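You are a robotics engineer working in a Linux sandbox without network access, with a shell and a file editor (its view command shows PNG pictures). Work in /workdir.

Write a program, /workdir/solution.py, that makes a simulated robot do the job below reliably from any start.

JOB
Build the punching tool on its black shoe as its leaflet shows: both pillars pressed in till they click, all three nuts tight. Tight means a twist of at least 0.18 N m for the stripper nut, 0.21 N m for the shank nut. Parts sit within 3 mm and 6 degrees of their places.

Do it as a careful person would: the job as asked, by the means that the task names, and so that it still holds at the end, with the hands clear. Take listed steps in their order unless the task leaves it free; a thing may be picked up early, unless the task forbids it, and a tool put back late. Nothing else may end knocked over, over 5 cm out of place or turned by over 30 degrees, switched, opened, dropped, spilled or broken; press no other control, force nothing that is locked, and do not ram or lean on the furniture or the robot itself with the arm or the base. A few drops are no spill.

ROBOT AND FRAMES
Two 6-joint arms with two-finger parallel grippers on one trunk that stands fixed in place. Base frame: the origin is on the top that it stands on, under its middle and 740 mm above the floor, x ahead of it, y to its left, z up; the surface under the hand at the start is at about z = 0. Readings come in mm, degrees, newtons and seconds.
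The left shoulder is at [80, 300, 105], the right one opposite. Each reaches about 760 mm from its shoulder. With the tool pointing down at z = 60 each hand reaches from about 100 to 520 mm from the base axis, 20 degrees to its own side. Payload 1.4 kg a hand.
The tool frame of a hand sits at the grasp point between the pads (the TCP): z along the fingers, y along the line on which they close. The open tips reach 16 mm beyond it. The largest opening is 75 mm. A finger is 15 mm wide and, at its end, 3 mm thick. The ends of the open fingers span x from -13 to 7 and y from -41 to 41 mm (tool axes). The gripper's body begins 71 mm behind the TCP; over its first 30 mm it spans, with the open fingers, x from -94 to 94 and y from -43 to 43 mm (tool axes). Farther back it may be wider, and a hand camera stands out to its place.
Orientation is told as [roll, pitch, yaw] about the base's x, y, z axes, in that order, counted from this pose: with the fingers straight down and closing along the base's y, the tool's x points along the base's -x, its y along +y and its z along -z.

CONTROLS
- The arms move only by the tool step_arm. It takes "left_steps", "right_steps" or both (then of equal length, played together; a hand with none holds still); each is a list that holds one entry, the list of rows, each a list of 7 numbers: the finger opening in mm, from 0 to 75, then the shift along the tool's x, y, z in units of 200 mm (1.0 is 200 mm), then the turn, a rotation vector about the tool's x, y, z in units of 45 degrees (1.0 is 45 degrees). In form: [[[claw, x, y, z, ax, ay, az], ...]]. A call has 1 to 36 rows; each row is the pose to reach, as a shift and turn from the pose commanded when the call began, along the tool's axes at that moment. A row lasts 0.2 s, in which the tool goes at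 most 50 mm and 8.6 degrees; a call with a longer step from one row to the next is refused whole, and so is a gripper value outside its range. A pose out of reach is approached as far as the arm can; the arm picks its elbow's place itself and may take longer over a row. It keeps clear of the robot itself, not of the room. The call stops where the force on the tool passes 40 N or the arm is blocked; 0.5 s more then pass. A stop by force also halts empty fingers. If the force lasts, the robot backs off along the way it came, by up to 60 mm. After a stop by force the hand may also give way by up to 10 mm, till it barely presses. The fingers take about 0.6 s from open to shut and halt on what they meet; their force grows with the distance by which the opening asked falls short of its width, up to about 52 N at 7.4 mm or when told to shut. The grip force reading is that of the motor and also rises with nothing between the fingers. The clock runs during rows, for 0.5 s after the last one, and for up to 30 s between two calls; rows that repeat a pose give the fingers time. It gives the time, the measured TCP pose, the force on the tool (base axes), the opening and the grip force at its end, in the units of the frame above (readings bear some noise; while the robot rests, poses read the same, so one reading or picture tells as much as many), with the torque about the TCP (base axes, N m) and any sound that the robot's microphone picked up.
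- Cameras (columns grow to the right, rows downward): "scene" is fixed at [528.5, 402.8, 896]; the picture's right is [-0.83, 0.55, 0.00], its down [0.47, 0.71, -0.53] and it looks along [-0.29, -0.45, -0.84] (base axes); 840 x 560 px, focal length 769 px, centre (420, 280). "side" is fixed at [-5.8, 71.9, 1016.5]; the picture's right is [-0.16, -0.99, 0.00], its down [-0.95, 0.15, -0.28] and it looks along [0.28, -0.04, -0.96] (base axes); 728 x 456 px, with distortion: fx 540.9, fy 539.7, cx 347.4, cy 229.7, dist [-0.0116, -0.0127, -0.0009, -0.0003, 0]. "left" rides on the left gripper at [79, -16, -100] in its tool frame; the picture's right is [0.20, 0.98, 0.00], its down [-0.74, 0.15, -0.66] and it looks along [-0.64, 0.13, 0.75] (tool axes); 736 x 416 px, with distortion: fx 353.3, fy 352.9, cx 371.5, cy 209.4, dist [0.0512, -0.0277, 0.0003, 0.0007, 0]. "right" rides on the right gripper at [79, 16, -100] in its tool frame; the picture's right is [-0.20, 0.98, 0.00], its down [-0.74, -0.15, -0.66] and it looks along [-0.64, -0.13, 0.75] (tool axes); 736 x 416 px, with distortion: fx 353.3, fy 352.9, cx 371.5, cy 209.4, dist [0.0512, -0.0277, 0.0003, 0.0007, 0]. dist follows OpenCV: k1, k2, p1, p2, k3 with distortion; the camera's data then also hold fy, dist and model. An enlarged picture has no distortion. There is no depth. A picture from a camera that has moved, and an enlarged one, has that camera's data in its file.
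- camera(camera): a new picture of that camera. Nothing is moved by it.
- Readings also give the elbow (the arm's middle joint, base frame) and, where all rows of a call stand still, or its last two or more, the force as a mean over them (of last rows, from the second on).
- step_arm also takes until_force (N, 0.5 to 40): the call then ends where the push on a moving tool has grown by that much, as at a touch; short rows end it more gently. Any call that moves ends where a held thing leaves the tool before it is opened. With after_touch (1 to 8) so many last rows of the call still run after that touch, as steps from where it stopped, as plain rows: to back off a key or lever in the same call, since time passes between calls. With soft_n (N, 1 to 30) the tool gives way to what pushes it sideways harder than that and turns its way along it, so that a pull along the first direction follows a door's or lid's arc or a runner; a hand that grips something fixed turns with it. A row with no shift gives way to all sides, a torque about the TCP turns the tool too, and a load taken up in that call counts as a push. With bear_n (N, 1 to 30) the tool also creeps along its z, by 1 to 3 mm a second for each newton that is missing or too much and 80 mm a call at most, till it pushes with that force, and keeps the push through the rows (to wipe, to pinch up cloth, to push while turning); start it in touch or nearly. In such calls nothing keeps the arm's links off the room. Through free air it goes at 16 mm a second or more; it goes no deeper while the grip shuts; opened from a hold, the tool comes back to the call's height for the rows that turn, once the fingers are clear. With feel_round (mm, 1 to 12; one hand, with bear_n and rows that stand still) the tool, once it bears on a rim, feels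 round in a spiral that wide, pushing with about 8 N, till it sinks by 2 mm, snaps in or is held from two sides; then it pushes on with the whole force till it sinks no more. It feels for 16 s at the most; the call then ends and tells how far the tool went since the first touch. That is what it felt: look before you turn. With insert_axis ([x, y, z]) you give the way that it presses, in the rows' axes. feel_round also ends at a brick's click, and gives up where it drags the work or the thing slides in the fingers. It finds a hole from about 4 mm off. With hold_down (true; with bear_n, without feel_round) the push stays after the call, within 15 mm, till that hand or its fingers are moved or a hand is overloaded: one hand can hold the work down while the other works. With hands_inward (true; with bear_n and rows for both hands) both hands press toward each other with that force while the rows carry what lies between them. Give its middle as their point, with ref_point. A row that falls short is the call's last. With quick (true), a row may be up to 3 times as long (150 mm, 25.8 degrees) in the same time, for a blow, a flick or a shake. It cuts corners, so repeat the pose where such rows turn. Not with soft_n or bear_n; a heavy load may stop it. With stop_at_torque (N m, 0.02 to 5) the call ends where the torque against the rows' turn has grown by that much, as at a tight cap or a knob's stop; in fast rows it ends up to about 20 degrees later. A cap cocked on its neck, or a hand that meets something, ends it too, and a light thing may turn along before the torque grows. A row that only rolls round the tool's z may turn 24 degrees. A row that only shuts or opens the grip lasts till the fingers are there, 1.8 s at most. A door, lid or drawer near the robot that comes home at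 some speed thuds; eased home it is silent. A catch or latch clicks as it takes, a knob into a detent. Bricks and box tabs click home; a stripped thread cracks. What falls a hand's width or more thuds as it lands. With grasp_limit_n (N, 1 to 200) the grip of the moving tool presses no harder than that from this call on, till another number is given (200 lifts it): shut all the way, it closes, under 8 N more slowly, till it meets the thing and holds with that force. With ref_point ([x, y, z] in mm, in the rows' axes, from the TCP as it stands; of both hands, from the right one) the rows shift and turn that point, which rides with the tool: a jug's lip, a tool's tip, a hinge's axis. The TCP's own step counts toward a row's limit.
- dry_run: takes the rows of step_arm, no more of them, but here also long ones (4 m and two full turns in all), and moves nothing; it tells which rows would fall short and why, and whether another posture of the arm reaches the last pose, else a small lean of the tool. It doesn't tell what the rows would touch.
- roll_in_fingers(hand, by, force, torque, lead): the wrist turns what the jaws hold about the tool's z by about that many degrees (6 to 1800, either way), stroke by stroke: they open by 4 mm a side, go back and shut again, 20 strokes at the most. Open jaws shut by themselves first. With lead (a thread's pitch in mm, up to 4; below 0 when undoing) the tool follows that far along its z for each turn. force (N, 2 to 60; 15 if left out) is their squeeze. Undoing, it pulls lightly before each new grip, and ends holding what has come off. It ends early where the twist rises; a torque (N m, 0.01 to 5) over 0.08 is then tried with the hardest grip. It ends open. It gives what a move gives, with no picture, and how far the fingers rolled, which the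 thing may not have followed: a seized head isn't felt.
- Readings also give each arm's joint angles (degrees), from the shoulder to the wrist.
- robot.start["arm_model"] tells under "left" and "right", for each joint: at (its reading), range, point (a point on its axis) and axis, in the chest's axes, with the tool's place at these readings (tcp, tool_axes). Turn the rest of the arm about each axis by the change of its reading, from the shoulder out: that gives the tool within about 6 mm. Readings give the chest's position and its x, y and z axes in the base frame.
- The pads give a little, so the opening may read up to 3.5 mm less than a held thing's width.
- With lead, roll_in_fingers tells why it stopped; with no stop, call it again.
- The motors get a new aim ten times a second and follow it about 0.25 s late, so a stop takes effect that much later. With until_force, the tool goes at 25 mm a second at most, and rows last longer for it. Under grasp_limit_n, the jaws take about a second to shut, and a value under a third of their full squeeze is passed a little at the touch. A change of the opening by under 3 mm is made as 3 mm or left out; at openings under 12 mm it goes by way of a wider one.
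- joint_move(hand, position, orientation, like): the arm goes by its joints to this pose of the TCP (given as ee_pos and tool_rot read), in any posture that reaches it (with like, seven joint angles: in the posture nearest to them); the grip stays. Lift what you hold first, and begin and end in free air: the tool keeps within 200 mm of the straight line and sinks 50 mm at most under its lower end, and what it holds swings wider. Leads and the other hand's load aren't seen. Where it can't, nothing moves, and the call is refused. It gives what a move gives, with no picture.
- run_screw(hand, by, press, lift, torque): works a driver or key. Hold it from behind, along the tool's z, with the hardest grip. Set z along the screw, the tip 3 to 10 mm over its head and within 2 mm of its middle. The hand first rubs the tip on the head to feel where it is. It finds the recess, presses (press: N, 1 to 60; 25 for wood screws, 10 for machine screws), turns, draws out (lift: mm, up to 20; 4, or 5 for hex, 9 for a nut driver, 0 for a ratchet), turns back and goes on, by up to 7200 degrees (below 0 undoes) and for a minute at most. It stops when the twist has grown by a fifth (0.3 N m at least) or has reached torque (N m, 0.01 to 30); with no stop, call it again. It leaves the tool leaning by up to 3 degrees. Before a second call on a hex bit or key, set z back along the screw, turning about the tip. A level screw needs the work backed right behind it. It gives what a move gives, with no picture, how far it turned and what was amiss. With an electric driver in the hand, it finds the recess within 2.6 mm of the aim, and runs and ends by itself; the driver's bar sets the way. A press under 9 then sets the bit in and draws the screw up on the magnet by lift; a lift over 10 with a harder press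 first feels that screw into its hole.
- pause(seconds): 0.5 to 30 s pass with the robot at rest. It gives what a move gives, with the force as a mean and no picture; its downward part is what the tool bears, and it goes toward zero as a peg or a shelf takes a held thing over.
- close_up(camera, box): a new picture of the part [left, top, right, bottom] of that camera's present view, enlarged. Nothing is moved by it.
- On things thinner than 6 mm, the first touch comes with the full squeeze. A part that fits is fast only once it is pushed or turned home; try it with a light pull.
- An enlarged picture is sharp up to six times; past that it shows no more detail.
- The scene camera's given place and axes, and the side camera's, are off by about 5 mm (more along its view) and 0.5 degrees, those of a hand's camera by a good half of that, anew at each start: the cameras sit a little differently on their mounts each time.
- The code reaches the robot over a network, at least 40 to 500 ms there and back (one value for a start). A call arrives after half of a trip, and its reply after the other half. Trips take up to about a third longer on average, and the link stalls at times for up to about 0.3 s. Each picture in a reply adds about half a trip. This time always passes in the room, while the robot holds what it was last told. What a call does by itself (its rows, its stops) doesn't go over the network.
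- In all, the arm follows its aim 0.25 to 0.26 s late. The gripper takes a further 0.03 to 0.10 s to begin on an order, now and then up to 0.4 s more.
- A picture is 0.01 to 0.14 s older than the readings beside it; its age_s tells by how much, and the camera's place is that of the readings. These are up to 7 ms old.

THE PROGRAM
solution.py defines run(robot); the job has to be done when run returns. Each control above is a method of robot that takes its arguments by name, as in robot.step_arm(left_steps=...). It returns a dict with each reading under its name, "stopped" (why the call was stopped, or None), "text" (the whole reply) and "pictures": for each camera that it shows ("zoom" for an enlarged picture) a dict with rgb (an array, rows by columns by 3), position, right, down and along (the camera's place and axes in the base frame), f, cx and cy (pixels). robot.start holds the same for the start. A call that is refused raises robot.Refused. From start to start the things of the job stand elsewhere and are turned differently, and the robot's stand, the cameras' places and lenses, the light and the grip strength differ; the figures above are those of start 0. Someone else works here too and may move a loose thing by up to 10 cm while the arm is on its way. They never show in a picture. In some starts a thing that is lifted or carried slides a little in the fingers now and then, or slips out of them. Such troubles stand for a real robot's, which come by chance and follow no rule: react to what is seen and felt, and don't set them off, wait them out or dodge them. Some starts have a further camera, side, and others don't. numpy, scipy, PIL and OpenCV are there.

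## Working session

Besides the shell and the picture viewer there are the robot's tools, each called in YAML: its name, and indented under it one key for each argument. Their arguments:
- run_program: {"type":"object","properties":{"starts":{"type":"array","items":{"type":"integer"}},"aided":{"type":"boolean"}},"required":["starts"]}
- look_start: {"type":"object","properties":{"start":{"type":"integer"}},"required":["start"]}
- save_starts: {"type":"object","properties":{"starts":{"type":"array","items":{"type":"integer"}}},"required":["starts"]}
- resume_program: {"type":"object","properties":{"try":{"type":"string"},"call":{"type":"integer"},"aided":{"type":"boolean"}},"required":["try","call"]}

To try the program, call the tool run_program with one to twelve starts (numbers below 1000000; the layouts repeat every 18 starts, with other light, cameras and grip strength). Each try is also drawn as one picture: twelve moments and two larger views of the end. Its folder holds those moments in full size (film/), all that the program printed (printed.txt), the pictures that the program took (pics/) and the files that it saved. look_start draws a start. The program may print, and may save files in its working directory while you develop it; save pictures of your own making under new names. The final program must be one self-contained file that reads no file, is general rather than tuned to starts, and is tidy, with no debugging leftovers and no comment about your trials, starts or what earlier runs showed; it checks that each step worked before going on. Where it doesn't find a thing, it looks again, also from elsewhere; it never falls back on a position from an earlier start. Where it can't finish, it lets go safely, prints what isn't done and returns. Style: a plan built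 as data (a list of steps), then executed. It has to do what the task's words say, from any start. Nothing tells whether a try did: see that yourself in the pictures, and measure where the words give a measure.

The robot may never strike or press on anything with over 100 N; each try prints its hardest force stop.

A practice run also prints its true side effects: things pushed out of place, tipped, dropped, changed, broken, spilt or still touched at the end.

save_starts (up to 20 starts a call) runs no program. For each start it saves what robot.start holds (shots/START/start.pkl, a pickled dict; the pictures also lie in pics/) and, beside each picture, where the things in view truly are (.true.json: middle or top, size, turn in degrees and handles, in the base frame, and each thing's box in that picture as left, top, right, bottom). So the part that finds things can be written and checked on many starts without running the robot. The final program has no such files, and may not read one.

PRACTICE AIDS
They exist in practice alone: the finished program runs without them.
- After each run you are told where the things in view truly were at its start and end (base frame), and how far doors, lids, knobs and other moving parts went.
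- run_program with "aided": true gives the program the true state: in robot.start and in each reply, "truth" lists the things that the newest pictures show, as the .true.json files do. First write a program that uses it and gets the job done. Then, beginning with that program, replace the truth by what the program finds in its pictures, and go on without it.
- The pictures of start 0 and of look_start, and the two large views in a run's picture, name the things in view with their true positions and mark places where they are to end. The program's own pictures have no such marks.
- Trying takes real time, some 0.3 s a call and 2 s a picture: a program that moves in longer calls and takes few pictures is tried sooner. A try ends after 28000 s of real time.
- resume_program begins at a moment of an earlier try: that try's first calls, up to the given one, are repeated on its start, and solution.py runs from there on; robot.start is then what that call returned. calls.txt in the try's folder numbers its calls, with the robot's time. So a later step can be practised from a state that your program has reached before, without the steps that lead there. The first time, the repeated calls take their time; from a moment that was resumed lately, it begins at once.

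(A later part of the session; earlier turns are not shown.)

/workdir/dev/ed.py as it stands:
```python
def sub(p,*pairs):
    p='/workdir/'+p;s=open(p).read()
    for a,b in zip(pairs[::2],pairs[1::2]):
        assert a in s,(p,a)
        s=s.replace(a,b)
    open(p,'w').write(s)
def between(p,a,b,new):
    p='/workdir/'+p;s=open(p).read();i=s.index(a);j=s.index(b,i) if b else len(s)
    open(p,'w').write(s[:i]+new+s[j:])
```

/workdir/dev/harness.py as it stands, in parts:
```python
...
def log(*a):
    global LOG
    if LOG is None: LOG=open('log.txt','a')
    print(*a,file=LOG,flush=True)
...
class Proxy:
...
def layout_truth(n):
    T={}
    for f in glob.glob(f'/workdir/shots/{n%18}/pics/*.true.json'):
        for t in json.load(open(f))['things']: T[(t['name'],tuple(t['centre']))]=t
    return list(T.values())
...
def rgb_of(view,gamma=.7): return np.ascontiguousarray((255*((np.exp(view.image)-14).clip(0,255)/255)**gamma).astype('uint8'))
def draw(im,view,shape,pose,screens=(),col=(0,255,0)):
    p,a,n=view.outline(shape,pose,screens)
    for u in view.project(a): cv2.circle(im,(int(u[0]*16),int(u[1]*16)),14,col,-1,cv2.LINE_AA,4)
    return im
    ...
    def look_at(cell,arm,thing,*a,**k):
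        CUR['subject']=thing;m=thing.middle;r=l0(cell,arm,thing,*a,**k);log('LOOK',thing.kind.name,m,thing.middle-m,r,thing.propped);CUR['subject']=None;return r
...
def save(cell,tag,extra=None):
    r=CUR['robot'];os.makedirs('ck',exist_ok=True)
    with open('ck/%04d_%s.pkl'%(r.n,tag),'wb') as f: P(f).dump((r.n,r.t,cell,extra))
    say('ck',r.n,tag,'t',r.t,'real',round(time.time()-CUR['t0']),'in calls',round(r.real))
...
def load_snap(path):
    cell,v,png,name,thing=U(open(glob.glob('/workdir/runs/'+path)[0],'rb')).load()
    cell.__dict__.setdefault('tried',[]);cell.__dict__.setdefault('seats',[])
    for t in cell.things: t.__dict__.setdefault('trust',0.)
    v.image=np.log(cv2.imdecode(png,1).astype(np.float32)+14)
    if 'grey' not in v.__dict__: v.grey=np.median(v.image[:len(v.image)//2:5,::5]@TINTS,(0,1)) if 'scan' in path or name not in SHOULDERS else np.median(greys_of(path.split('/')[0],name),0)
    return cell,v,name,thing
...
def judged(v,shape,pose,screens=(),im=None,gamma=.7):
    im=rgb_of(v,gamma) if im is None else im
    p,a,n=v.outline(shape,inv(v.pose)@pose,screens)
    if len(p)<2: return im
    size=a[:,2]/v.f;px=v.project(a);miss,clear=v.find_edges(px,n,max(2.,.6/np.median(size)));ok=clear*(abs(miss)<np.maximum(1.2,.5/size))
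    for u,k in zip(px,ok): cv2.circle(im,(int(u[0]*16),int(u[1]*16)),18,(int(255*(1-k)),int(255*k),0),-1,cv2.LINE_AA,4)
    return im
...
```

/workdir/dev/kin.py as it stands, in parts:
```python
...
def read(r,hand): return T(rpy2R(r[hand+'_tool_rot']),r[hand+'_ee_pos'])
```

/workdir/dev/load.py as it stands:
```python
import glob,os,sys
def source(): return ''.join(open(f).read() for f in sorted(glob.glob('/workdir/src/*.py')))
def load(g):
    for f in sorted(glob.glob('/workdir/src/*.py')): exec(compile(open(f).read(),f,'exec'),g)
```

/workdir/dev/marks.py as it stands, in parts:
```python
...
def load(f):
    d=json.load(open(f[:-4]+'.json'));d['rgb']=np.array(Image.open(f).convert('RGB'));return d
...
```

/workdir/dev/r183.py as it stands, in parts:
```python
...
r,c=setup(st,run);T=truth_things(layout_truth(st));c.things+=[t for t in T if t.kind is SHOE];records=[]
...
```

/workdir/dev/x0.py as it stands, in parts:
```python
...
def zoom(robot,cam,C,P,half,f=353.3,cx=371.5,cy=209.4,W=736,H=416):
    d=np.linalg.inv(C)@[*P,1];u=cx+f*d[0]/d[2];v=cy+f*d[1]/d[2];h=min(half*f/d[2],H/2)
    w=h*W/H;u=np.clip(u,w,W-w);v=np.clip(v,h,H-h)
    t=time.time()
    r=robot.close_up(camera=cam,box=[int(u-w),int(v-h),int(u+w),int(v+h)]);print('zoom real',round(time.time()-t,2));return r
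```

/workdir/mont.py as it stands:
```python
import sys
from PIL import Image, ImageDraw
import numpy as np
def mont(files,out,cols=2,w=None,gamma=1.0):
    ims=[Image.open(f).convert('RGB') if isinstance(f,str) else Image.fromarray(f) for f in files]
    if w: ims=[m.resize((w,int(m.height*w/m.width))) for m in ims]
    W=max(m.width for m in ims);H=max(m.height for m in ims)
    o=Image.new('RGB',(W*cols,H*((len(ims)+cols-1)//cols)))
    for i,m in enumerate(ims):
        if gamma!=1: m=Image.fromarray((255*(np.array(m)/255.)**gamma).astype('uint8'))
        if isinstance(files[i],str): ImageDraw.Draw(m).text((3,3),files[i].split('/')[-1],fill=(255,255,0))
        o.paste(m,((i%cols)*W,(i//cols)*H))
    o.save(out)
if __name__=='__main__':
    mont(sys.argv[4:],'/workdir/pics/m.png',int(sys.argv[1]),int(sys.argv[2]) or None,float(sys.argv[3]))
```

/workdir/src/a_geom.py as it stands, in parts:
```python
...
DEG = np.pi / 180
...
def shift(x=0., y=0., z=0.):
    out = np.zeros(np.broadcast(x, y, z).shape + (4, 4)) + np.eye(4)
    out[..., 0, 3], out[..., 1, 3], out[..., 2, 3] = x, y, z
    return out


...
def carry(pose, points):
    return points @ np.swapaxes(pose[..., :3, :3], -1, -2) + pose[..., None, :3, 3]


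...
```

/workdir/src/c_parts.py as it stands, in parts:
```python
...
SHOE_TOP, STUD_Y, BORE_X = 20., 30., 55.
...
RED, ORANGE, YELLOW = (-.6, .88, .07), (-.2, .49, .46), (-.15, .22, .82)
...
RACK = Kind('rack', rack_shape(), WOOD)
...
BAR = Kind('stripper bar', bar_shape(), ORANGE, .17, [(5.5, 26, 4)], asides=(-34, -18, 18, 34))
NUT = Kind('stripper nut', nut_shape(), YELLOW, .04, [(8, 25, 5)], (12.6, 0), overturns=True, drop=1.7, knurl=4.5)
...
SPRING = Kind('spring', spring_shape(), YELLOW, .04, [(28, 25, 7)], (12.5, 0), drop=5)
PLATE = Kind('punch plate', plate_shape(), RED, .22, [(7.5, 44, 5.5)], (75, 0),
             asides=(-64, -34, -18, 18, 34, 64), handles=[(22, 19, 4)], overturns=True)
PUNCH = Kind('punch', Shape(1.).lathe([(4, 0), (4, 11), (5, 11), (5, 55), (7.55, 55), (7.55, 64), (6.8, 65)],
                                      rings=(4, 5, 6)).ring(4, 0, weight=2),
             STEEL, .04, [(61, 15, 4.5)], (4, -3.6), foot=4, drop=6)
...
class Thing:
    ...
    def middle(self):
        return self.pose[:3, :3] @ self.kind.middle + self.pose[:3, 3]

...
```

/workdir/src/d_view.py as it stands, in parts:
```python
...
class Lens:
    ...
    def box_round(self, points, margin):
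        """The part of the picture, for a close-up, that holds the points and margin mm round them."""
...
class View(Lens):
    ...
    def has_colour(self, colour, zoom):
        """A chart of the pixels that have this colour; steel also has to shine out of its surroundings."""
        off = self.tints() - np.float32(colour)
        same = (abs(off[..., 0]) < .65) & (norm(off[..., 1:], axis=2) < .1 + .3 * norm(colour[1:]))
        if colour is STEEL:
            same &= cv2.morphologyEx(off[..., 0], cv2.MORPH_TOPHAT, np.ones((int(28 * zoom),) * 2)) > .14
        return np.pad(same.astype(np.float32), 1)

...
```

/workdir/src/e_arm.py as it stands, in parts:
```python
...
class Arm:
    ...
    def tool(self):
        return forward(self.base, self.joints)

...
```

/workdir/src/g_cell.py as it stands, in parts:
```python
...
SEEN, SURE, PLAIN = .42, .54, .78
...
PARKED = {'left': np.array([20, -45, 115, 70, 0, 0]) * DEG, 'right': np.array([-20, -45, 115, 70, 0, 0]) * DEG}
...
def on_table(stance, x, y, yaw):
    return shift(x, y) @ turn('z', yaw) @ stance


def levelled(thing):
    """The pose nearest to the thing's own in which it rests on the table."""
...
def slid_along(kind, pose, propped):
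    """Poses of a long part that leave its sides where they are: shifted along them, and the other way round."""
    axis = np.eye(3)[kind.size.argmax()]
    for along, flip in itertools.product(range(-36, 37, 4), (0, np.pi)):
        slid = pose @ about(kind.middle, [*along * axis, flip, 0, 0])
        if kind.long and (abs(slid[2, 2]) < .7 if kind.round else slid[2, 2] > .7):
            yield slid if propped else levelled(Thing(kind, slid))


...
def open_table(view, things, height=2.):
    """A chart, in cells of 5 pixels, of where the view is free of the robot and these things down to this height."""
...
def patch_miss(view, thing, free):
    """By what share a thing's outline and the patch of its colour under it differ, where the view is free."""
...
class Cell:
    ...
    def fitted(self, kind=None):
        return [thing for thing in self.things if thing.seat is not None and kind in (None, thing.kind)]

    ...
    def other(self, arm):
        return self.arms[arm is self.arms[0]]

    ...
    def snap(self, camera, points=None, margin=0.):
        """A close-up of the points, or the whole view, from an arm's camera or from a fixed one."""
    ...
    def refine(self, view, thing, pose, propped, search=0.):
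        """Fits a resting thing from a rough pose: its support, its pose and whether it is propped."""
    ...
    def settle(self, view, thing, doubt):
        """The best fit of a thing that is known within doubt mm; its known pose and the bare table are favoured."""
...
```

```bash
cd /workdir && python3 - <<'EOF'
s=open('dev/r183.py').read()
i=s.index('ims=[]')
s=s[:i]+'''
def hit(v,u,z):
    d=v.pose[:3,:3]@np.r_[(np.array(u)*2.044-v.centre)/v.f,1];return v.pose[:3,3]+d*(z-v.pose[2,3])/d[2]
for n,k,w,h,b in((698,1,54,(197,55),(214,127)),(704,0,64,(175,79),(162,142)),(724,0,64,(180,81),(170,144)),(749,0,54,(161,104),(265,124)),(759,1,64,(216,138),(204,96))):
    a=c.arms[k];c.other(a).motors=PARKED[c.other(a).name];a.width=w;r.n=n;v=c.snap(a,np.zeros((2,3)))
    h,b=hit(v,h,16),hit(v,b,26);t=Thing(PLATE,on_table(PLATE.standing,*b[:2],np.arctan2(*(h-b)[1::-1])))
    best=c.refine(v,t,t.pose,False,6)
    p=best[1];print(n,'true %.2f'%best[0],p[:3,3],np.arctan2(p[1,0],p[0,0])/DEG,'tool',a.tool[:3,3],'in plate',(inv(p)@a.tool)[:3,3],'centre of view',hit(v,(180,101),13),flush=True)
    for trust in (0,.1):
      for d in (0,55):
        t=Thing(PLATE,p@shift(d));t.trust=trust;s=c.settle(v,t,12);print('   from',d,trust,'%.2f'%s[0],(inv(p)@s[1])[:3,3],round(s[1][2,2],2),s[2],flush=True)
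'''
open('dev/r183.py','w').write(s)
EOF
timeout 400 dev/py /workdir/dev/r183.py
```

```text
698 true 0.82 [237.18  88.67   0.47] -179.78676510894064 tool [200.08  88.49  67.73] in plate [37.14  0.11 67.24] centre of view [214.6   68.59  13.  ]
   from 0 0 0.82 [-0.05  0.01 -0.05] 1.0 False
   from 55 0 0.65 [56.09  0.06 -0.03] 1.0 False
   from 0 0.1 0.82 [-0.05  0.01 -0.06] 1.0 False
   from 55 0.1 0.65 [56.09  0.06 -0.03] 1.0 False
704 true 0.64 [235.72  88.96  -0.22] 179.9304403887646 tool [193.21  87.57  68.72] in plate [42.65  1.54 68.86] centre of view [197.6   97.66  13.  ]
   from 0 0 0.64 [-0.02 -0.   -0.02] 1.0 False
   from 55 0 0.48 [53.43  2.33 26.13] -1.0 False
   from 0 0.1 0.64 [-0.04 -0.01 -0.03] 1.0 False
   from 55 0.1 0.44 [55.55 -0.03 -0.06] 1.0 False
724 true 0.58 [234.03  88.33  -0.13] 179.46703784710542 tool [199.4   86.63  65.43] in plate [34.84  2.05 65.43] centre of view [195.48  91.83  13.  ]
   from 0 0 0.59 [-0.01 -0.   -0.  ] 1.0 False
   from 55 0 0.52 [52.71 -0.01 -0.11] 1.0 False
   from 0 0.1 0.59 [-0.03 -0.    0.  ] 1.0 False
   from 55 0.1 0.39 [56.9  -0.02 -0.12] 1.0 False
749 true 0.83 [236.    86.28  -0.63] -179.93099856619514 tool [157.42  89.51 111.33] in plate [ 78.38  -3.05 112.1 ] centre of view [191.32  89.48  13.  ]
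   from 0 0 0.83 [ 0.01  0.02 -0.04] 1.0 False
   from 55 0 0.38 [55.29 -0.12  0.3 ] 1.0 False
   from 0 0.1 0.83 [ 0.    0.02 -0.04] 1.0 False
   from 55 0.1 0.38 [55.29 -0.12  0.3 ] 1.0 False
759 true 0.79 [238.5   86.18  -0.4 ] 0.03207841949835356 tool [222.46  85.59  69.32] in plate [-16.04  -0.45  69.72] centre of view [246.32  68.33  13.  ]
   from 0 0 0.79 [ 0.15 -0.02 -0.09] 1.0 False
   from 55 0 0.53 [42.64 -0.   -0.1 ] 1.0 False
   from 0 0.1 0.78 [ 0.15 -0.02 -0.09] 1.0 False
   from 55 0.1 0.45 [53.99 -0.03 -0.19] 1.0 False
```

```bash
cd /workdir && for n in 679 685 689 698 704 710 724 730 749 759; do echo $n $(cut -d'"' -f9- runs/077_start183/pics/${n}_zoom.json | sed 's/.*"f"/f/'); done; python3 - <<'EOF'
s=open('dev/r183.py').read()
i=s.index('    for trust in')
s=s[:i]+'''    for d in (0,55):
        b=a.lens.box_round(carry(inv(a.eye),Thing(PLATE,p@shift(d)).corners),16);z=736/(b[2]-b[0]);print('   box if',d,'f',a.lens.f*z,(a.lens.centre+.5-b[:2])*z)
    for dd in (0,3,-3):
      t=Thing(PLATE,levelled(Thing(PLATE,p@shift(dd))));c.things.append(t);s=c.settle(v,t,12);print('   from',dd,'%.2f'%s[0],(inv(p)@s[1])[:3,3],round(s[1][2,2],2),s[2],flush=True);c.things.remove(t)
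'''
s=s.replace('def hit','c.things+=[t for t in T if t.kind in (RACK,PUNCH)];print([t.pose[:3,3] for t in c.things[-2:]])\ndef hit')
open('dev/r183.py','w').write(s)
EOF
timeout 400 dev/py /workdir/dev/r183.py
```

```text
679 f: 499.8, "cx": 440.8, "cy": 292.3, "age_s": 0.078}
685 f: 443.4, "cx": 461.1, "cy": 259.3, "age_s": 0.073}
689 f: 439.5, "cx": 457.3, "cy": 257.0, "age_s": 0.078}
698 f: 504.8, "cx": 428.9, "cy": 295.3, "age_s": 0.08}
704 f: 443.1, "cx": 356.5, "cy": 259.2, "age_s": 0.096}
710 f: 381.3, "cx": 353.4, "cy": 223.0, "age_s": 0.099}
724 f: 414.7, "cx": 371.0, "cy": 242.7, "age_s": 0.09}
730 f: 357.8, "cx": 372.5, "cy": 209.4, "age_s": 0.079}
749 f: 712.2, "cx": 158.7, "cy": 408.6, "age_s": 0.081}
759 f: 522.6, "cx": 423.2, "cy": 305.7, "age_s": 0.078}
[array([350.,  95.,   4.]), array([350.,  95.,   0.])]
698 true 0.82 [237.18  88.67   0.47] -179.78676510894064 tool [200.08  88.49  67.73] in plate [37.14  0.11 67.24] centre of view [214.6   68.59  13.  ]
   box if 0 f 461.04397163120575 [386.92 273.26]
   box if 55 f 508.86262230919766 [448.66 301.6 ]
   from 0 0.82 [-0.05  0.01 -0.05] 1.0 False
   from 3 0.82 [-0.05  0.01 -0.05] 1.0 False
   from -3 0.82 [-0.08  0.01 -0.09] 1.0 False
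704 true 0.64 [235.72  88.96  -0.22] 179.9304403887646 tool [193.21  87.57  68.72] in plate [42.65  1.54 68.86] centre of view [197.6   97.66  13.  ]
   box if 0 f 466.0014336917563 [381.85 212.89]
   box if 55 f 440.726779661017 [352.41 261.22]
   from 0 0.64 [-0.02 -0.   -0.02] 1.0 False
   from 3 0.64 [-0.02 -0.   -0.02] 1.0 False
   from -3 0.64 [-0.02 -0.   -0.02] 1.0 False
724 true 0.58 [234.03  88.33  -0.13] 179.46703784710542 tool [199.4   86.63  65.43] in plate [34.84  2.05 65.43] centre of view [195.48  91.83  13.  ]
   box if 0 f 422.8110569105691 [388.34 174.01]
   box if 55 f 412.0900158478605 [365.67 244.24]
   from 0 0.59 [-0.01 -0.   -0.  ] 1.0 False
   from 3 0.59 [-0.05  0.    0.02] 1.0 False
   from -3 0.59 [-0.12  0.    0.01] 1.0 False
749 true 0.83 [236.    86.28  -0.63] -179.93099856619514 tool [157.42  89.51 111.33] in plate [ 78.38  -3.05 112.1 ] centre of view [191.32  89.48  13.  ]
   box if 0 f 682.4902887139108 [ 31.87 373.6 ]
   box if 55 f 742.9394285714286 [152.46 417.21]
   from 0 0.83 [ 0.01  0.02 -0.04] 1.0 False
   from 3 0.84 [ 0.02  0.02 -0.05] 1.0 False
   from -3 0.83 [ 0.01  0.02 -0.04] 1.0 False
759 true 0.79 [238.5   86.18  -0.4 ] 0.03207841949835356 tool [222.46  85.59  69.32] in plate [-16.04  -0.45  69.72] centre of view [246.32  68.33  13.  ]
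   box if 0 f 513.8909090909091 [421.09 304.58]
   box if 55 f 595.0315789473684 [374.74 295.41]
   from 0 0.79 [ 0.15 -0.02 -0.09] 1.0 False
   from 3 0.79 [ 0.15 -0.02 -0.09] 1.0 False
   from -3 0.79 [ 0.07 -0.01 -0.04] 1.0 False
```

```bash
cd /workdir && python3 - <<'EOF'
s=open('dev/r183.py').read()
i=s.index('for n,k,w,h,b in');j=s.index('\n',i)
s=s[:i]+'for n,k,w,h,b in((679,1,64,(205,56),(222,129)),):'+s[j:]
s+='''    t=Thing(PLATE,p@shift(55));s=c.settle(v,t,12);print('from 55',s[0],(inv(p)@s[1])[:3,3]);Image.fromarray(judged(v,PLATE.shape,s[1])).save('/tmp/j.png')
print([(t['centre'],t['yaw']) for t in layout_truth(st) if t['name']=='punch plate'])
'''
open('dev/r183b.py','w').write(s)
EOF
timeout 400 dev/py /workdir/dev/r183b.py; cat src/gs_survey.py | sed -n 1,266p
```

```text
[array([350.,  95.,   4.]), array([350.,  95.,   0.])]
679 true 0.78 [ 180.55 -399.22    1.88] 91.50237928167739 tool [ 178.34 -361.09   65.61] in plate [37.17  1.44 64.32] centre of view [ 154.68 -374.94   13.  ]
   box if 0 f 456.992618629174 [383.52 270.86]
   box if 55 f 499.0955854126679 [444.28 295.81]
   from 0 0.77 [-0.06  0.01 -0.07] 1.0 False
   from 3 0.77 [-0.01  0.   -0.01] 1.0 False
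   from -3 0.77 [-0.06  0.01 -0.07] 1.0 False
from 55 0.6369504 [58.81 -0.03  0.29]
[([170.0, -396.0, 13.0], -88.0)]


# ---------------------------------------------------------------- finding the things

STOCK = {PLATE: 1, RACK: 1, PUNCH: 1, BAR: 1, NUT: 2, SPRING: 2, SHANK: 1, PILLAR: 2, DIE: 1}  # plainest first


def zone_grid(pitch):
    x, y = np.mgrid[ZONE[0]:ZONE[1]:pitch, ZONE[2]:ZONE[3]:pitch].reshape(2, -1)
    return np.c_[x, y, 0 * x]


def plain_view(cell, lens, spots):
    """Which spots a camera sees from near enough, from well above and past the known things."""
    back, sight = inv(lens.pose), lens.pose[:3, 3] - spots
    screens = [(thing.kind.shape, back @ thing.pose, 10. if thing.kind.size[2] > 99 else 4.) for thing in cell.things]
    near = (norm(sight, axis=1) < 500) & (unit(sight)[:, 2] > .6)
    near[near] = lens.shows(carry(back, spots[near]), screens, border=45)
    return near


def hidden_spots(cell, pitch, views=()):
    """Places on the table and the shoe at which a part could lie without showing plainly in these views."""
    spots = zone_grid(pitch) + 10 * UP
    spots[gaps(spots, 0., cell.all_of(SHOE)) < 0, 2] += SHOE_TOP + 3
    spots = spots[gaps(spots, 0., cell.things) > 8]
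    for view in views:
        spots = spots[~plain_view(cell, view, spots)]
    return spots


def scan(cell, spots):
    """Views from a tour on which the hands' cameras get to see these spots."""
    views = []
    for arm in cell.arms:
        own = spots[(spots[:, 1] > -30) == (arm.name == 'left')]

        def suits(cameras):
            eyes, sights = cameras[:, :3, 3], cameras[:, :3, :3] @ unit(np.array([0, -.25, 1]))
            aims = eyes - sights * eyes[:, 2:] / sights[:, 2:].clip(None, -.1)
            return (eyes[:, 2] > 220) & (eyes[:, 2] < 420) & (sights[:, 2] < -.75) & (KDTree(own).query(aims)[0] < 60)

        if len(own) > 2:
            cell.park(cell.other(arm))
            stops = cell.lookouts(arm, suits)
            seen = np.array([plain_view(cell, arm.lens_at(q), own) for q in stops]).reshape(len(stops), len(own))
            while seen.sum(1).max(initial=0) > 2:
                best = np.argmax(seen.sum(1) / (3 + abs(stops - arm.joints).max(1)))
                with contextlib.suppress(NoWay):
                    cell.travel(arm, stops[best])
                    views.append(cell.snap(arm))
                    seen &= ~seen[best]
                seen[best] = False
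    return views


def laid_out(kind, stance, places, grain, relief):
    """Poses of a thing at all headings on these places, or on the relief there, each with the slides that it takes."""
    sweep = (-.3, .3) if kind is LEAFLET else (0, 2 * np.pi if stance is kind.lying else 1e-3 if kind.round else np.pi)
    tiles = places // (60 * grain)
    for tile, yaw in itertools.product(np.unique(tiles, axis=0), np.arange(*sweep, 4 * grain / kind.size.max())):
        group = places[(tiles == tile).all(1)]
        way = on_table(stance, *group.mean(0)[:2], yaw), group - group.mean(0)
        yield from relief.drape(kind, *way) if relief else [way]


def guesses(view, kind, stance, known, relief):
    """(score, pose) for places, beside the known things or else on their relief, where the view may show this kind."""
    back, grain = inv(view.pose), max(2., norm(kind.size) / 60)
    places = zone_grid(1.25 * grain)
    lifts = relief.rough_lift(kind, places) if relief else places[:, 2]
    ahead = carry(back, places + Thing(kind, stance).middle + lifts[:, None] * UP)
    keep = view.shows(ahead, border=0, whole=True) & (ahead[:, 2] < grain * view.f) & ((lifts > 0) == bool(relief))
    if not keep.any():
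        return
    zoom = view.f / np.median(ahead[keep, 2])
    scale, coloured = max(1, round(grain * zoom)), view.has_colour(kind.colour, zoom)
    share = cv2.blur(coloured, (1 + int(kind.size.min() * zoom),) * 2)
    keep &= share[cells_of(view.project(ahead), 1, share)] > .25
    if not keep.any():
        return
    floors = np.arange(2, 100 if relief else 3, 23)
    charts = np.array([open_table(view, known, floor) for floor in floors])

    def free(pixels, lifts):
        return charts[np.searchsorted(floors[:-1], lifts), *cells_of(pixels, 5, charts[0])]

    for pose, slides in laid_out(kind, stance, places[keep & free(view.project(ahead), lifts)], grain, relief):
        _, points, normals = view.outline(kind.shape, back @ pose, whole=True)
        if len(points) < 8:
            continue
        thin = 1 + len(points) // 70
        pixels = view.project(points[::thin] + (slides @ back[:3, :3].T)[:, None])
        shown = free(pixels, slides[:, 2:])
        inner = coloured[cells_of(.6 * pixels + .4 * pixels.mean(1, keepdims=True), 1, coloured)]
        edges, weight = view.edge_score(pixels, normals[::thin], scale) * shown, .25 + .75 * shown
        tint = (inner * shown).sum(1) / weight.sum(1)
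        if kind.grips:
            left, right, front, rear = (edges[:, side].sum(1).clip(0) / weight[:, side].sum(1)
                                        for side in sides(pixels[0]))
            score = np.sqrt(np.minimum(left * right, front * rear) * tint)
        else:
            score = tint * edges.sum(1) / weight.sum(1)
        yield score.max(), shift(*slides[score.argmax()]) @ pose


def likely_things(views, kind, known, upset=False, refused=()):
    """Things of this kind that the views may show, the likeliest first, apart from the known and the refused ones.

    An upset one may rest in any stance, and on other things.
    """
    ways = itertools.product(kind.stances, (None, Relief(known))) if upset and kind.grips else [(kind.usual, None)]
    found = [(*guess, bool(relief)) for stance, relief in ways for view in views
             for guess in guesses(view, kind, stance, known, relief)]
    for score, pose, propped in sorted(found, key=lambda guess: -guess[0]):
        thing = Thing(kind, pose)
        if score > (.28 if kind is SHOE else .15) and not thing.overlaps(known) and not any(
                other.kind is kind and norm(other.middle - thing.middle) < 12 for other in refused):
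            thing.propped = propped
            yield thing


def inspect(cell, thing, look=None, tries=2):
    """Takes a close look at a thing, if need be again from another side. Gives the arm that saw it, or None."""
    for arm in sorted(cell.arms, key=lambda arm: norm(thing.middle - arm.base[:3, 3])):
        cell.park(cell.other(arm))
        stops = cell.viewpoints(arm, thing.middle, 150, 330)
        eyes = (forward(arm.base, stops) @ arm.mount)[:, :3, 3]
        points = carry(thing.pose, (thing.kind.shape.corners + thing.kind.middle) / 2)
        cost = abs(stops - arm.joints).max(1, initial=0) + norm(eyes - thing.middle, axis=1) / 80
        cost -= [4 * lens.shows(carry(inv(lens.pose), thing.corners)).mean() for lens in map(arm.lens_at, stops)]
        for other in cell.things:
            if other is not thing and norm(other.middle - thing.middle) < 200:
                own = carry(inv(other.pose), points)
                cost += [4 * other.kind.shape.hides(eye, own).mean() for eye in carry(inv(other.pose), eyes)]
        while tries and np.isfinite(cost).any():
            best = np.argmin(cost)
            with contextlib.suppress(NoWay):
                cell.travel(arm, stops[best])
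                if look(arm) if look else cell.look_at(arm, thing, 16, SURE):
                    return arm
                tries -= 1
            cost[norm(eyes - eyes[best], axis=1) < 90] = np.inf
        if not tries:
            return None


def missing(cell):
    return [kind for kind, count in STOCK.items() for _ in range(count - len(cell.all_of(kind)))]


def verify(cell, thing, refused):
    """Keeps a guessed thing only if a close look bears it out."""
    if not inspect(cell, thing):
        cell.things.remove(thing)
        refused.append(thing)


def pick_out(cell, views, upset, refused):
    """Guesses where the missing things are, also upset ones. The punch is looked for in its rack first."""
    fences = [Thing(kind, pose) for kind, pose in cell.fences.items() if kind in (WALL, NEXT_JOB)]
    for view in views:
        view.answers.clear()
    for _ in range(4):
        new = []
        for kind in missing(cell):
            if kind is not PUNCH or any(other.kind is PUNCH for other in refused):
                thing = next(likely_things(views, kind, cell.things + fences, upset, refused), None)
                if thing:
                    new.append(thing)
                    cell.things.append(thing)
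        for thing in sorted(new, key=lambda thing: thing.middle[1]):
            verify(cell, thing, refused)
        if PUNCH in missing(cell) and cell.all_of(RACK) and not any(other.kind is PUNCH for other in refused):
            cell.things.append(Thing(PUNCH, cell.all_of(RACK)[0].pose @ PUNCH.standing))
            verify(cell, cell.things[-1], refused)


def find_parts(cell):
    """Looks for whatever is missing: near where it was last seen, all over the table, and behind other things."""
    first = cell.last_seen is None
    for upset in (not first, True):
        earlier, refused = [], []
        for pitch, reach in [(22, 150)] * (not first) + [(28, None), (14, None)]:
            if missing(cell):
                cell.fences[UNSEEN] = np.eye(4)
                spots = hidden_spots(cell, pitch, earlier)
                views = scan(cell, spots[norm(spots[:, :2] - cell.last_seen[:2], axis=1) < reach] if reach else spots)
                if first and not earlier:
                    place_fixtures(cell, views)
                pick_out(cell, views, upset, refused)
                earlier += views
    cell.fences.pop(UNSEEN, None)
    if missing(cell):
        raise Trouble(f'the {missing(cell)[0].name} is not found')
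    edge = min(thing.middle[1] for thing in cell.things) - 150
    cell.fences[SIDE_FENCE] = shift(y=min(cell.fences[SIDE_FENCE][1, 3], edge))


def check_parts(cell):
    """Makes sure that all loose parts are where they are thought to be."""
    for thing in sorted(cell.loose(), key=lambda thing: thing.middle[1]):
        arm = inspect(cell, thing)
        if arm:
            cell.look_round(arm, thing, thing.corners)
        else:
            cell.lose(thing)
    if cell.last_seen is not None:
        find_parts(cell)


def fit_leaflet(cell, views, leaflet):
    """The support and pose of the best of many fits from nudged starts; the print draws most of them astray."""
    def moved(x):
        return about(leaflet.middle, x) @ leaflet.pose

    sightings = [Sighting(view, LEAFLET.shape, (), lambda x, back=inv(view.pose): back @ moved(x)) for view in views]
    spread, best, top = np.array([8, 8, 4, .003, .003, .03]), np.zeros(6), 0.
    for attempt in range(80):
        start = cell.rng.normal(size=6) * spread + (attempt > 50) * best * [1, 1, 0, 0, 0, 1]
        x, _ = fit(sightings, start, spread, 6 * (attempt % 2))
        if joint_support(sightings, 80) > top:
            best, top = x, joint_support(sightings, 80)
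    return top, levelled(Thing(LEAFLET, moved(best)))


def mean_pose(poses):
    return poses[0] @ nudge(np.mean([step_of(inv(poses[0]) @ pose) for pose in poses], 0))


def place_next_leaflet(cell, views):
    """Where the views show the leaflet of the next work place, the gap beside it is opened to the arms."""
    (x, y), fits = cell.all_of(LEAFLET)[0].pose[:2, 3], []
    for view, along in itertools.product(views, range(470, 780, 30)):
        trial = Thing(LEAFLET, shift(x + 10, y + along))
        pose, covariance, support = cell.match([view], trial, [30, 30, 1, 1e-3, 1e-3, .02], 30)
        if support > SURE and covariance[1, 1] < 4:
            fits.append(((support - .4) * len(view.outline(LEAFLET.shape, inv(view.pose) @ pose)[0]), pose, view))
    if fits:
        _, pose, view = max(fits, key=lambda fit: fit[0])
        cell.fences[NEXT_JOB] = fit_leaflet(cell, [view], Thing(LEAFLET, pose))[1]
        cell.things.append(Thing(LEAFLET, cell.fences[NEXT_JOB]))
        del cell.fences[BACKDROP]


def place_fixtures(cell, views):
    """Measures the camera pole and the leaflets as the hands see them."""
    pole, leaflet = cell.all_of(POLE)[0], cell.all_of(LEAFLET)[0]
    pole.pose = levelled(Thing(POLE, cell.match(views, pole, [12, 12, 7, 1e-3, 1e-3, .02], 0)[0]))
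    leaflet.pose = mean_pose([leaflet.pose, fit_leaflet(cell, views, leaflet)[1]])
    arm, (x, y) = cell.arms[0], leaflet.pose[:2, 3]
    cell.fences[WALL] = shift(x + LEAFLET.size[0])
    if BACKDROP in cell.fences:
        place_next_leaflet(cell, views)
    for stop in cell.viewpoints(arm, np.array([x + 30, y + 420, 50]), 280, 440)[:5]:
        if BACKDROP in cell.fences:
            with contextlib.suppress(NoWay):
                cell.park(cell.other(arm))
                cell.travel(arm, stop)
                place_next_leaflet(cell, [cell.snap(arm)])


def overviews(cell):
    """Views of the whole table: first from the fixed cameras, then from the hands'."""
    yield [cell.snap(camera) for camera in cell.cameras]
    yield scan(cell, hidden_spots(cell, 28))
```

```bash
cd /workdir && cat dev/longs.py dev/lcmp.py; python3 - <<EOF
import glob,json
N=sorted(glob.glob('runs/077_start183/pics/*zoom.json'),key=lambda f:int(f.split('/')[-1][:-10]))[18:50]
print([(f.split('/')[-1][:3],round(json.load(open(f))['f'])) for f in N])
EOF
dev/py /workdir/mont.py 5 360 .7 /tmp/j.png $(ls /workdir/runs/077_start183/pics/*zoom.png | sort -V | sed -n 25,38p)
```

```text
from harness import *
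# results of look_at on saved pictures of long parts, as they were and with the prior shifted along the part
tag,part=sys.argv[1],int(sys.argv[2]);out={}
for d in sorted(glob.glob('/workdir/runs/0[4-6]*/snaps'))[part::2]:
    run=d.split('/')[-2];n=0;ns=[]
    try: L=open(f'/workdir/runs/{run}/log.txt').read().split('\n')
    except OSError: continue
    for l in L:
        if l[:1].isdigit(): n=int(l.split()[0])
        if l.startswith(('LOOK pillar','LOOK punch','LOOK stripper bar')): ns.append(n)
    for k,n in enumerate(ns):
      for off in (0,)+((-24,24)[k%2],)*(run>'053' and k%3==0):
        try: cell,v,name,thing=load_snap(f'{run}/snaps/{n:04d}_look_at.pkl')
        except Exception as e: break
        if thing is None: break
        axis=thing.pose[:3,thing.kind.size.argmax()]
        if off and (abs(axis[2])>.9 or not out[run,n,0][1]): break
        thing.pose=shift(*axis[:2]*off)@thing.pose
        cell.snap=lambda *a:v;S=[];s0=cell.settle;cell.settle=lambda *a:S.append(s0(*a)) or S[-1];t=time.time()
        try: ok=cell.look_at(None,thing,*((12,SEEN) if thing.trust else (16,SURE)))
        except Exception as e: print(run,n,repr(e));break
        out[run,n,off]=(thing.kind.name,bool(ok),float(S[0][0]),Thing(thing.kind,S[0][1]).middle,S[0][1][:3,2],time.time()-t)
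pickle.dump(out,open(f'/tmp/longs_{tag}_{part}.pkl','wb'));print(len(out))
import pickle,numpy as np,collections,sys
norm=np.linalg.norm
O,N=({**pickle.load(open(f'/tmp/longs_{t}_0.pkl','rb')),**pickle.load(open(f'/tmp/longs_{t}_1.pkl','rb'))} for t in sys.argv[1:3])
T=collections.defaultdict(list);C=collections.Counter()
for k in sorted(O):
    if k not in N: continue
    o,n=O[k],N[k];T[o[0]].append((o[5],n[5]))
    if k[2]==0:
        d=norm(o[3]-n[3]);a=np.degrees(np.arccos(np.clip(o[4]@n[4],-1,1)))
        if o[1]!=n[1] or o[1] and (d>2 or a>5): print(k[0],k[1],o[0],o[1],'%.2f'%o[2],'->',n[1],'%.2f'%n[2],'d %.0f a %.0f'%(d,a))
    else:
        for t,R in(('old',O),('new',N)):
            r=R[k];b=R[k[:2]+(0,)];res='rejected' if not r[1] else 'right' if norm(r[3]-b[3])<3 and r[4]@b[4]>.98 else 'WRONG';C[r[0],t,res]+=1
            if t=='new' and res=='WRONG': print('  wrong',k,r[0],'%.2f'%r[2],'%.2f'%b[2],norm(r[3]-b[3]).round())
for k in sorted(C): print(k,C[k])
for k,v in T.items(): print(k,len(v),np.mean(v,0).round(2),np.max(v,0).round(1))
print('upright punches',sorted((round(n[2],2),n[1],k[0][-3:],k[1]) for k,n in N.items() if k not in O and n[0]=='punch' and not k[2])[:25],sum(k not in O and n[0]=='punch' for k,n in N.items()))
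[('062', 604), ('065', 629), ('073', 358), ('076', 358), ('080', 358), ('083', 358), ('086', 358), ('090', 358), ('096', 358), ('099', 358), ('103', 358), ('106', 358), ('109', 358), ('114', 358), ('117', 358), ('121', 469), ('124', 750), ('127', 1022), ('131', 1320), ('134', 1256), ('137', 1232), ('141', 767), ('147', 760), ('150', 905), ('153', 906), ('156', 1158), ('160', 954), ('166', 959), ('173', 1044), ('177', 538), ('180', 513), ('190', 627)]
```

View /workdir/pics/m.png

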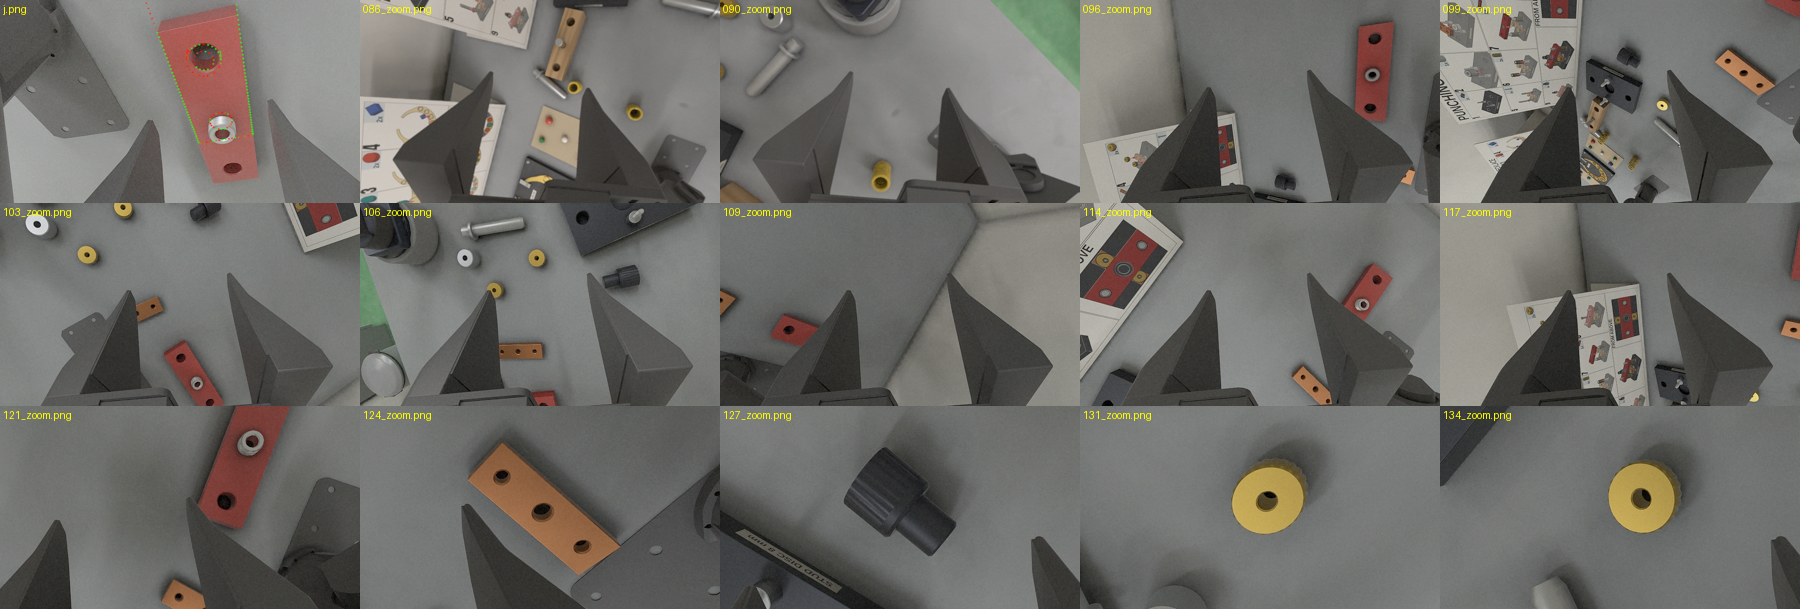

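```bash
cd /workdir && cat > dev/plates.py <<'EOF'
from harness import *
part=int(sys.argv[1]);out=[]
for d in sorted(glob.glob('/workdir/runs/0[4-6]*/snaps'))[part::2]:
    run=d.split('/')[-2];n=0;ns=[]
    try: L=open(f'/workdir/runs/{run}/log.txt').read().split('\n')
    except OSError: continue
    for l in L:
        if l[:1].isdigit(): n=int(l.split()[0])
        if l.startswith(('LOOK punch plate','LOOK stripper bar')): ns.append(n)
    for n in ns:
        try: cell,v,name,thing=load_snap(f'{run}/snaps/{n:04d}_look_at.pkl')
        except Exception as e: break
        if thing is None: break
        cell.snap=lambda *a:v
        try: ok=cell.look_at(None,thing,*((12,SEEN) if thing.trust else (16,SURE)))
        except Exception as e: print(run,n,repr(e));break
        if not ok: continue
        p=thing.pose;pitch=55 if thing.kind is PLATE else 30
        for off in (0,-pitch,pitch):
            thing.pose=p@shift(off);s,pose,propped=cell.refine(v,thing,thing.pose,thing.propped,6 if off else 0)
            f=Thing(thing.kind,pose)
            free=open_table(v,set(cell.things)-{thing},f.middle[2] if propped else 2.)
            out.append((run,n,thing.kind.name,off,float(s),float(patch_miss(v,f,free)),pose[2,2]))
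pickle.dump(out,open(f'/tmp/plates_{part}.pkl','wb'));print(len(out))
EOF
(timeout 560 dev/py /workdir/dev/plates.py 0 & timeout 560 dev/py /workdir/dev/plates.py 1; wait); cat > /tmp/p.py <<'EOF'
import pickle,numpy as np
O=pickle.load(open('/tmp/plates_0.pkl','rb'))+pickle.load(open('/tmp/plates_1.pkl','rb'))
for k in ('punch plate','stripper bar'):
    T=[o for o in O if o[2]==k and not o[3]];W=[o for o in O if o[2]==k and o[3]]
    print(k,len(T),'true miss',np.percentile([o[5] for o in T],[0,25,50,75,90,95,99,100]).round(2),'support',np.percentile([o[4] for o in T],[0,5,25,50,75]).round(2))
    print(' worst',[(o[0],o[1],round(o[4],2),round(o[5],2)) for o in sorted(T,key=lambda o:-o[5])[:10]])
    A=[o for o in W if o[4]>.42];print(' wrong',len(W),'accepted',len(A),'sure',sum(o[4]>.54 for o in A),'miss',np.percentile([o[5] for o in A] or [0],[0,5,10,25,50,75]).round(2))
    print([(round(o[4],2),round(o[5],2)) for o in sorted(A,key=lambda o:-o[4])[:20]])
EOF
python3 /tmp/p.py
```

```text
399
438
punch plate 142 true miss [0.03 0.06 0.08 0.12 0.15 0.2  0.23 0.33] support [0.52 0.58 0.68 0.77 0.82]
 worst [('048_start70', 579, 0.86, 0.33), ('056_start120', 839, 0.54, 0.24), ('056_start120', 938, 0.74, 0.21), ('056_start124', 666, 0.83, 0.21), ('056_start122', 112, 0.82, 0.21), ('043_start79', 106, 0.79, 0.21), ('053_start92', 109, 0.52, 0.21), ('040_start61', 112, 0.81, 0.2), ('054_start103', 117, 0.72, 0.2), ('056_start120', 925, 0.68, 0.18)]
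 wrong 284 accepted 153 sure 69 miss [0.1  0.25 0.31 0.39 0.43 0.48]
[(0.67, 0.42), (0.67, 0.46), (0.67, 0.5), (0.67, 0.41), (0.67, 0.47), (0.67, 0.33), (0.67, 0.31), (0.67, 0.44), (0.66, 0.31), (0.66, 0.49), (0.65, 0.49), (0.65, 0.41), (0.64, 0.2), (0.64, 0.49), (0.64, 0.43), (0.63, 0.46), (0.62, 0.31), (0.62, 0.45), (0.62, 0.25), (0.62, 0.38)]
stripper bar 137 true miss [0.04 0.07 0.08 0.1  0.13 0.15 0.22 0.23] support [0.53 0.61 0.74 0.82 0.86]
 worst [('056_start133', 1038, 0.61, 0.23), ('056_start133', 725, 0.64, 0.22), ('056_start121', 289, 0.91, 0.21), ('057_start122', 121, 0.7, 0.21), ('057_start122', 204, 0.86, 0.17), ('056_start133', 905, 0.79, 0.17), ('056_start133', 681, 0.65, 0.17), ('056_start133', 914, 0.79, 0.15), ('056_start133', 1121, 0.6, 0.15), ('057_start128', 174, 0.53, 0.15)]
 wrong 274 accepted 215 sure 127 miss [0.18 0.33 0.35 0.39 0.47 0.51]
[(0.82, 0.33), (0.81, 0.42), (0.81, 0.34), (0.8, 0.34), (0.8, 0.36), (0.8, 0.29), (0.8, 0.44), (0.8, 0.35), (0.79, 0.36), (0.79, 0.39), (0.79, 0.35), (0.79, 0.42), (0.79, 0.43), (0.78, 0.34), (0.78, 0.38), (0.78, 0.4), (0.78, 0.36), (0.77, 0.4), (0.77, 0.39), (0.77, 0.39)]
```

```bash
cd /workdir && grep -n "YELLOW" src/*.py | cut -c1-170; (timeout 570 dev/py /workdir/dev/longs.py a 0 & timeout 570 dev/py /workdir/dev/longs.py a 1; wait); ls -la /tmp/longs_*
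```

```text
src/c_parts.py:74:RED, ORANGE, YELLOW = (-.6, .88, .07), (-.2, .49, .46), (-.15, .22, .82)
src/c_parts.py:109:NUT = Kind('stripper nut', nut_shape(), YELLOW, .04, [(8, 25, 5)], (12.6, 0), overturns=True, drop=1.7, knurl=4.5)
src/c_parts.py:113:SPRING = Kind('spring', spring_shape(), YELLOW, .04, [(28, 25, 7)], (12.5, 0), drop=5)
src/g_cell.py:336:        if thing.kind.colour is YELLOW and support > SEEN - .08:  # a spring's coils have edges for almost any outline
-rw-r--r-- 1 agent agent 65829 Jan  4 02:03 /tmp/longs_mid_0.pkl
-rw-r--r-- 1 agent agent 69905 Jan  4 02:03 /tmp/longs_mid_1.pkl
-rw-r--r-- 1 agent agent 74288 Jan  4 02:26 /tmp/longs_new_0.pkl
-rw-r--r-- 1 agent agent 87262 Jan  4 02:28 /tmp/longs_new_1.pkl
-rw-r--r-- 1 agent agent 65973 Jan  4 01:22 /tmp/longs_old_0.pkl
-rw-r--r-- 1 agent agent 69465 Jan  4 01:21 /tmp/longs_old_1.pkl
```

```bash
cd /workdir && cat > /tmp/e.py <<'EOF'
from ed import *
sub('src/g_cell.py',
'''        if thing.kind.colour is YELLOW and support > SEEN - .08:  # a spring's coils have edges for almost any outline
            free = open_table(view, set(self.things) - {thing}, fitted.middle[2] if propped else 2.)
            support += .08 - patch_miss(view, fitted, free)
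''',
'''        if thing.kind in (NUT, SPRING, BAR, PLATE) and support > SEEN - .08:  # coils and rows of holes fit many poses
            free = open_table(view, set(self.things) - {thing}, fitted.middle[2] if propped else 2.)
            miss = patch_miss(view, fitted, free)
            support -= np.clip(2 * (miss - .2), 0, .3) if thing.kind.long else miss - .08
''',
'''itertools.product(range(-36, 37, 4), (0, np.pi))''','''itertools.product((-BORE_X, *range(-36, 37, 4), BORE_X), (0, np.pi))''')
EOF
dev/py /tmp/e.py; grep -n "self.long" src/c_parts.py; cat > dev/plates2.py <<'EOF'
from harness import *
part=int(sys.argv[1]);C=collections.Counter()
O={**pickle.load(open('/tmp/longs_new_0.pkl','rb')),**pickle.load(open('/tmp/longs_new_1.pkl','rb'))}
K=[k for k in sorted(O) if not k[2] and O[k][0] in('punch plate','stripper bar')][part::2]
for i,(run,n,_) in enumerate(K):
    o=O[run,n,0];true=None
    for off in (0,(-1,1)[i%2]):
        cell,v,name,thing=load_snap(f'{run}/snaps/{n:04d}_look_at.pkl')
        if off:
            if true is None or i%4>1: break
            thing.pose=true@shift(off*(55 if thing.kind is PLATE else 30))
        cell.snap=lambda *a:v;S=[];s0=cell.settle;cell.settle=lambda *a:S.append(s0(*a)) or S[-1]
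        ok=cell.look_at(None,thing,*((12,SEEN) if thing.trust else (16,SURE)))
        if not off:
            true=thing.pose if ok else None
            if ok!=o[1] or ok and norm(thing.middle-o[3])>2: print('CHANGED',run,n,o[0],o[1],'%.2f'%o[2],ok,'%.2f'%S[0][0],norm(thing.middle-o[3]).round(),flush=True)
        else:
            res='rejected' if not ok else 'right' if norm(thing.pose[:3,3]-true[:3,3])<3 else 'WRONG';C[o[0],res]+=1
            if res=='WRONG': print('wrong',run,n,o[0],off,'%.2f'%S[0][0],'%.2f'%o[2],(inv(true)@thing.pose)[:3,3],flush=True)
print(len(K),C)
EOF
(timeout 560 dev/py /workdir/dev/plates2.py 0 & timeout 560 dev/py /workdir/dev/plates2.py 1; wait)
```

```text
95:        self.long = bool(grips) and self.size.max() > 55
CHANGED 048_start70 579 punch plate True 0.85 False 0.59 21.0
wrong 048_start70 610 punch plate 1 0.62 0.87 [ 4.85 -0.35 -0.35]
CHANGED 056_start120 839 punch plate True 0.55 False 0.47 1.0
CHANGED 056_start120 938 punch plate True 0.75 True 0.73 3.0
wrong 056_start120 1025 punch plate -1 0.55 0.80 [3.03 0.02 0.13]
CHANGED 056_start133 684 stripper bar True 0.71 False 0.32 45.0
CHANGED 056_start133 725 stripper bar True 0.64 False 0.26 55.0
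wrong 056_start133 908 stripper bar -1 0.95 0.64 [-5.27  0.08 -7.37]
wrong 056_start133 914 stripper bar 1 0.90 0.80 [-3.94 -0.38 -9.91]
CHANGED 056_start133 1038 stripper bar True 0.61 False 0.21 48.0
wrong 056_start133 681 stripper bar 1 0.85 0.67 [-3.   -1.85 -5.43]
CHANGED 056_start133 905 stripper bar True 0.78 False 0.32 47.0
CHANGED 056_start133 911 stripper bar True 0.66 False 0.24 50.0
wrong 056_start133 1124 stripper bar -1 0.61 0.62 [3.09 0.07 0.16]
CHANGED 056_start133 1035 stripper bar True 0.61 False 0.28 56.0
```

```bash
cd /workdir && cat > dev/pshow.py <<'EOF'
from harness import *
ims=[]
for a in sys.argv[1:]:
    run,n=a.split(':');cell,v,name,thing=load_snap(f'{run}/snaps/{int(n):04d}_look_at.pkl')
    prior=thing.pose;pm=G['patch_miss']
    s0=cell.refine(v,thing,levelled(thing),thing.propped,6);f0=Thing(thing.kind,s0[1]);free=open_table(v,set(cell.things)-{thing},f0.middle[2] if thing.propped else 2.)
    s=cell.settle(v,thing,12 if thing.trust else 16)
    print(a,'trust',thing.trust,thing.propped,'prior fit %.2f miss %.2f'%(s0[0],pm(v,f0,free)),f0.middle,'best %.2f'%s[0],Thing(thing.kind,s[1]).middle,s[2])
    im=judged(v,thing.kind.shape,s[1]);draw(im,v,thing.kind.shape,inv(v.pose)@s0[1],col=(0,100,255));f=f'/tmp/{run[-3:]}_{n}.png';Image.fromarray(im).save(f);ims.append(f)
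    im=rgb_of(v);im[v.has_colour(thing.kind.colour,1)[1:-1,1:-1]>0]=(255,0,255);fr=cv2.resize(free[1:-1,1:-1].astype('uint8'),im.shape[1::-1],interpolation=0);im[fr==0]//=3;f=f'/tmp/c{n}.png';Image.fromarray(im).save(f);ims.append(f)
os.system('/workdir/dev/py /workdir/mont.py 4 440 1 '+' '.join(ims))
EOF
timeout 500 dev/py /workdir/dev/pshow.py 048_start70:579 056_start120:839 056_start133:684 056_start133:725 056_start133:905 056_start133:908
```

```text
048_start70:579 trust 0.0 False prior fit 0.07 miss 0.27 [248.28 -49.85  13.02] best 0.59 [230.2  -47.73  24.44] True
056_start120:839 trust 0.0 False prior fit 0.15 miss 0.20 [ 362.33 -101.14   12.94] best 0.47 [ 363.57 -101.06   12.97] False
056_start133:684 trust 0.0 False prior fit 0.12 miss 0.63 [228.18 -29.31   4.97] best 0.32 [240.96 -15.11  24.82] True
056_start133:725 trust 0.0 False prior fit 0.06 miss 0.82 [221.43 -41.7    5.04] best 0.26 [218.03 -66.24   4.88] False
056_start133:905 trust 0.0 False prior fit 0.07 miss 0.35 [227.99 -24.4    5.13] best 0.32 [239.79 -13.97  25.02] True
056_start133:908 trust 0.0 False prior fit 0.34 miss 0.33 [224.28 -21.75   4.93] best 0.64 [227.7   11.79  32.48] True
```

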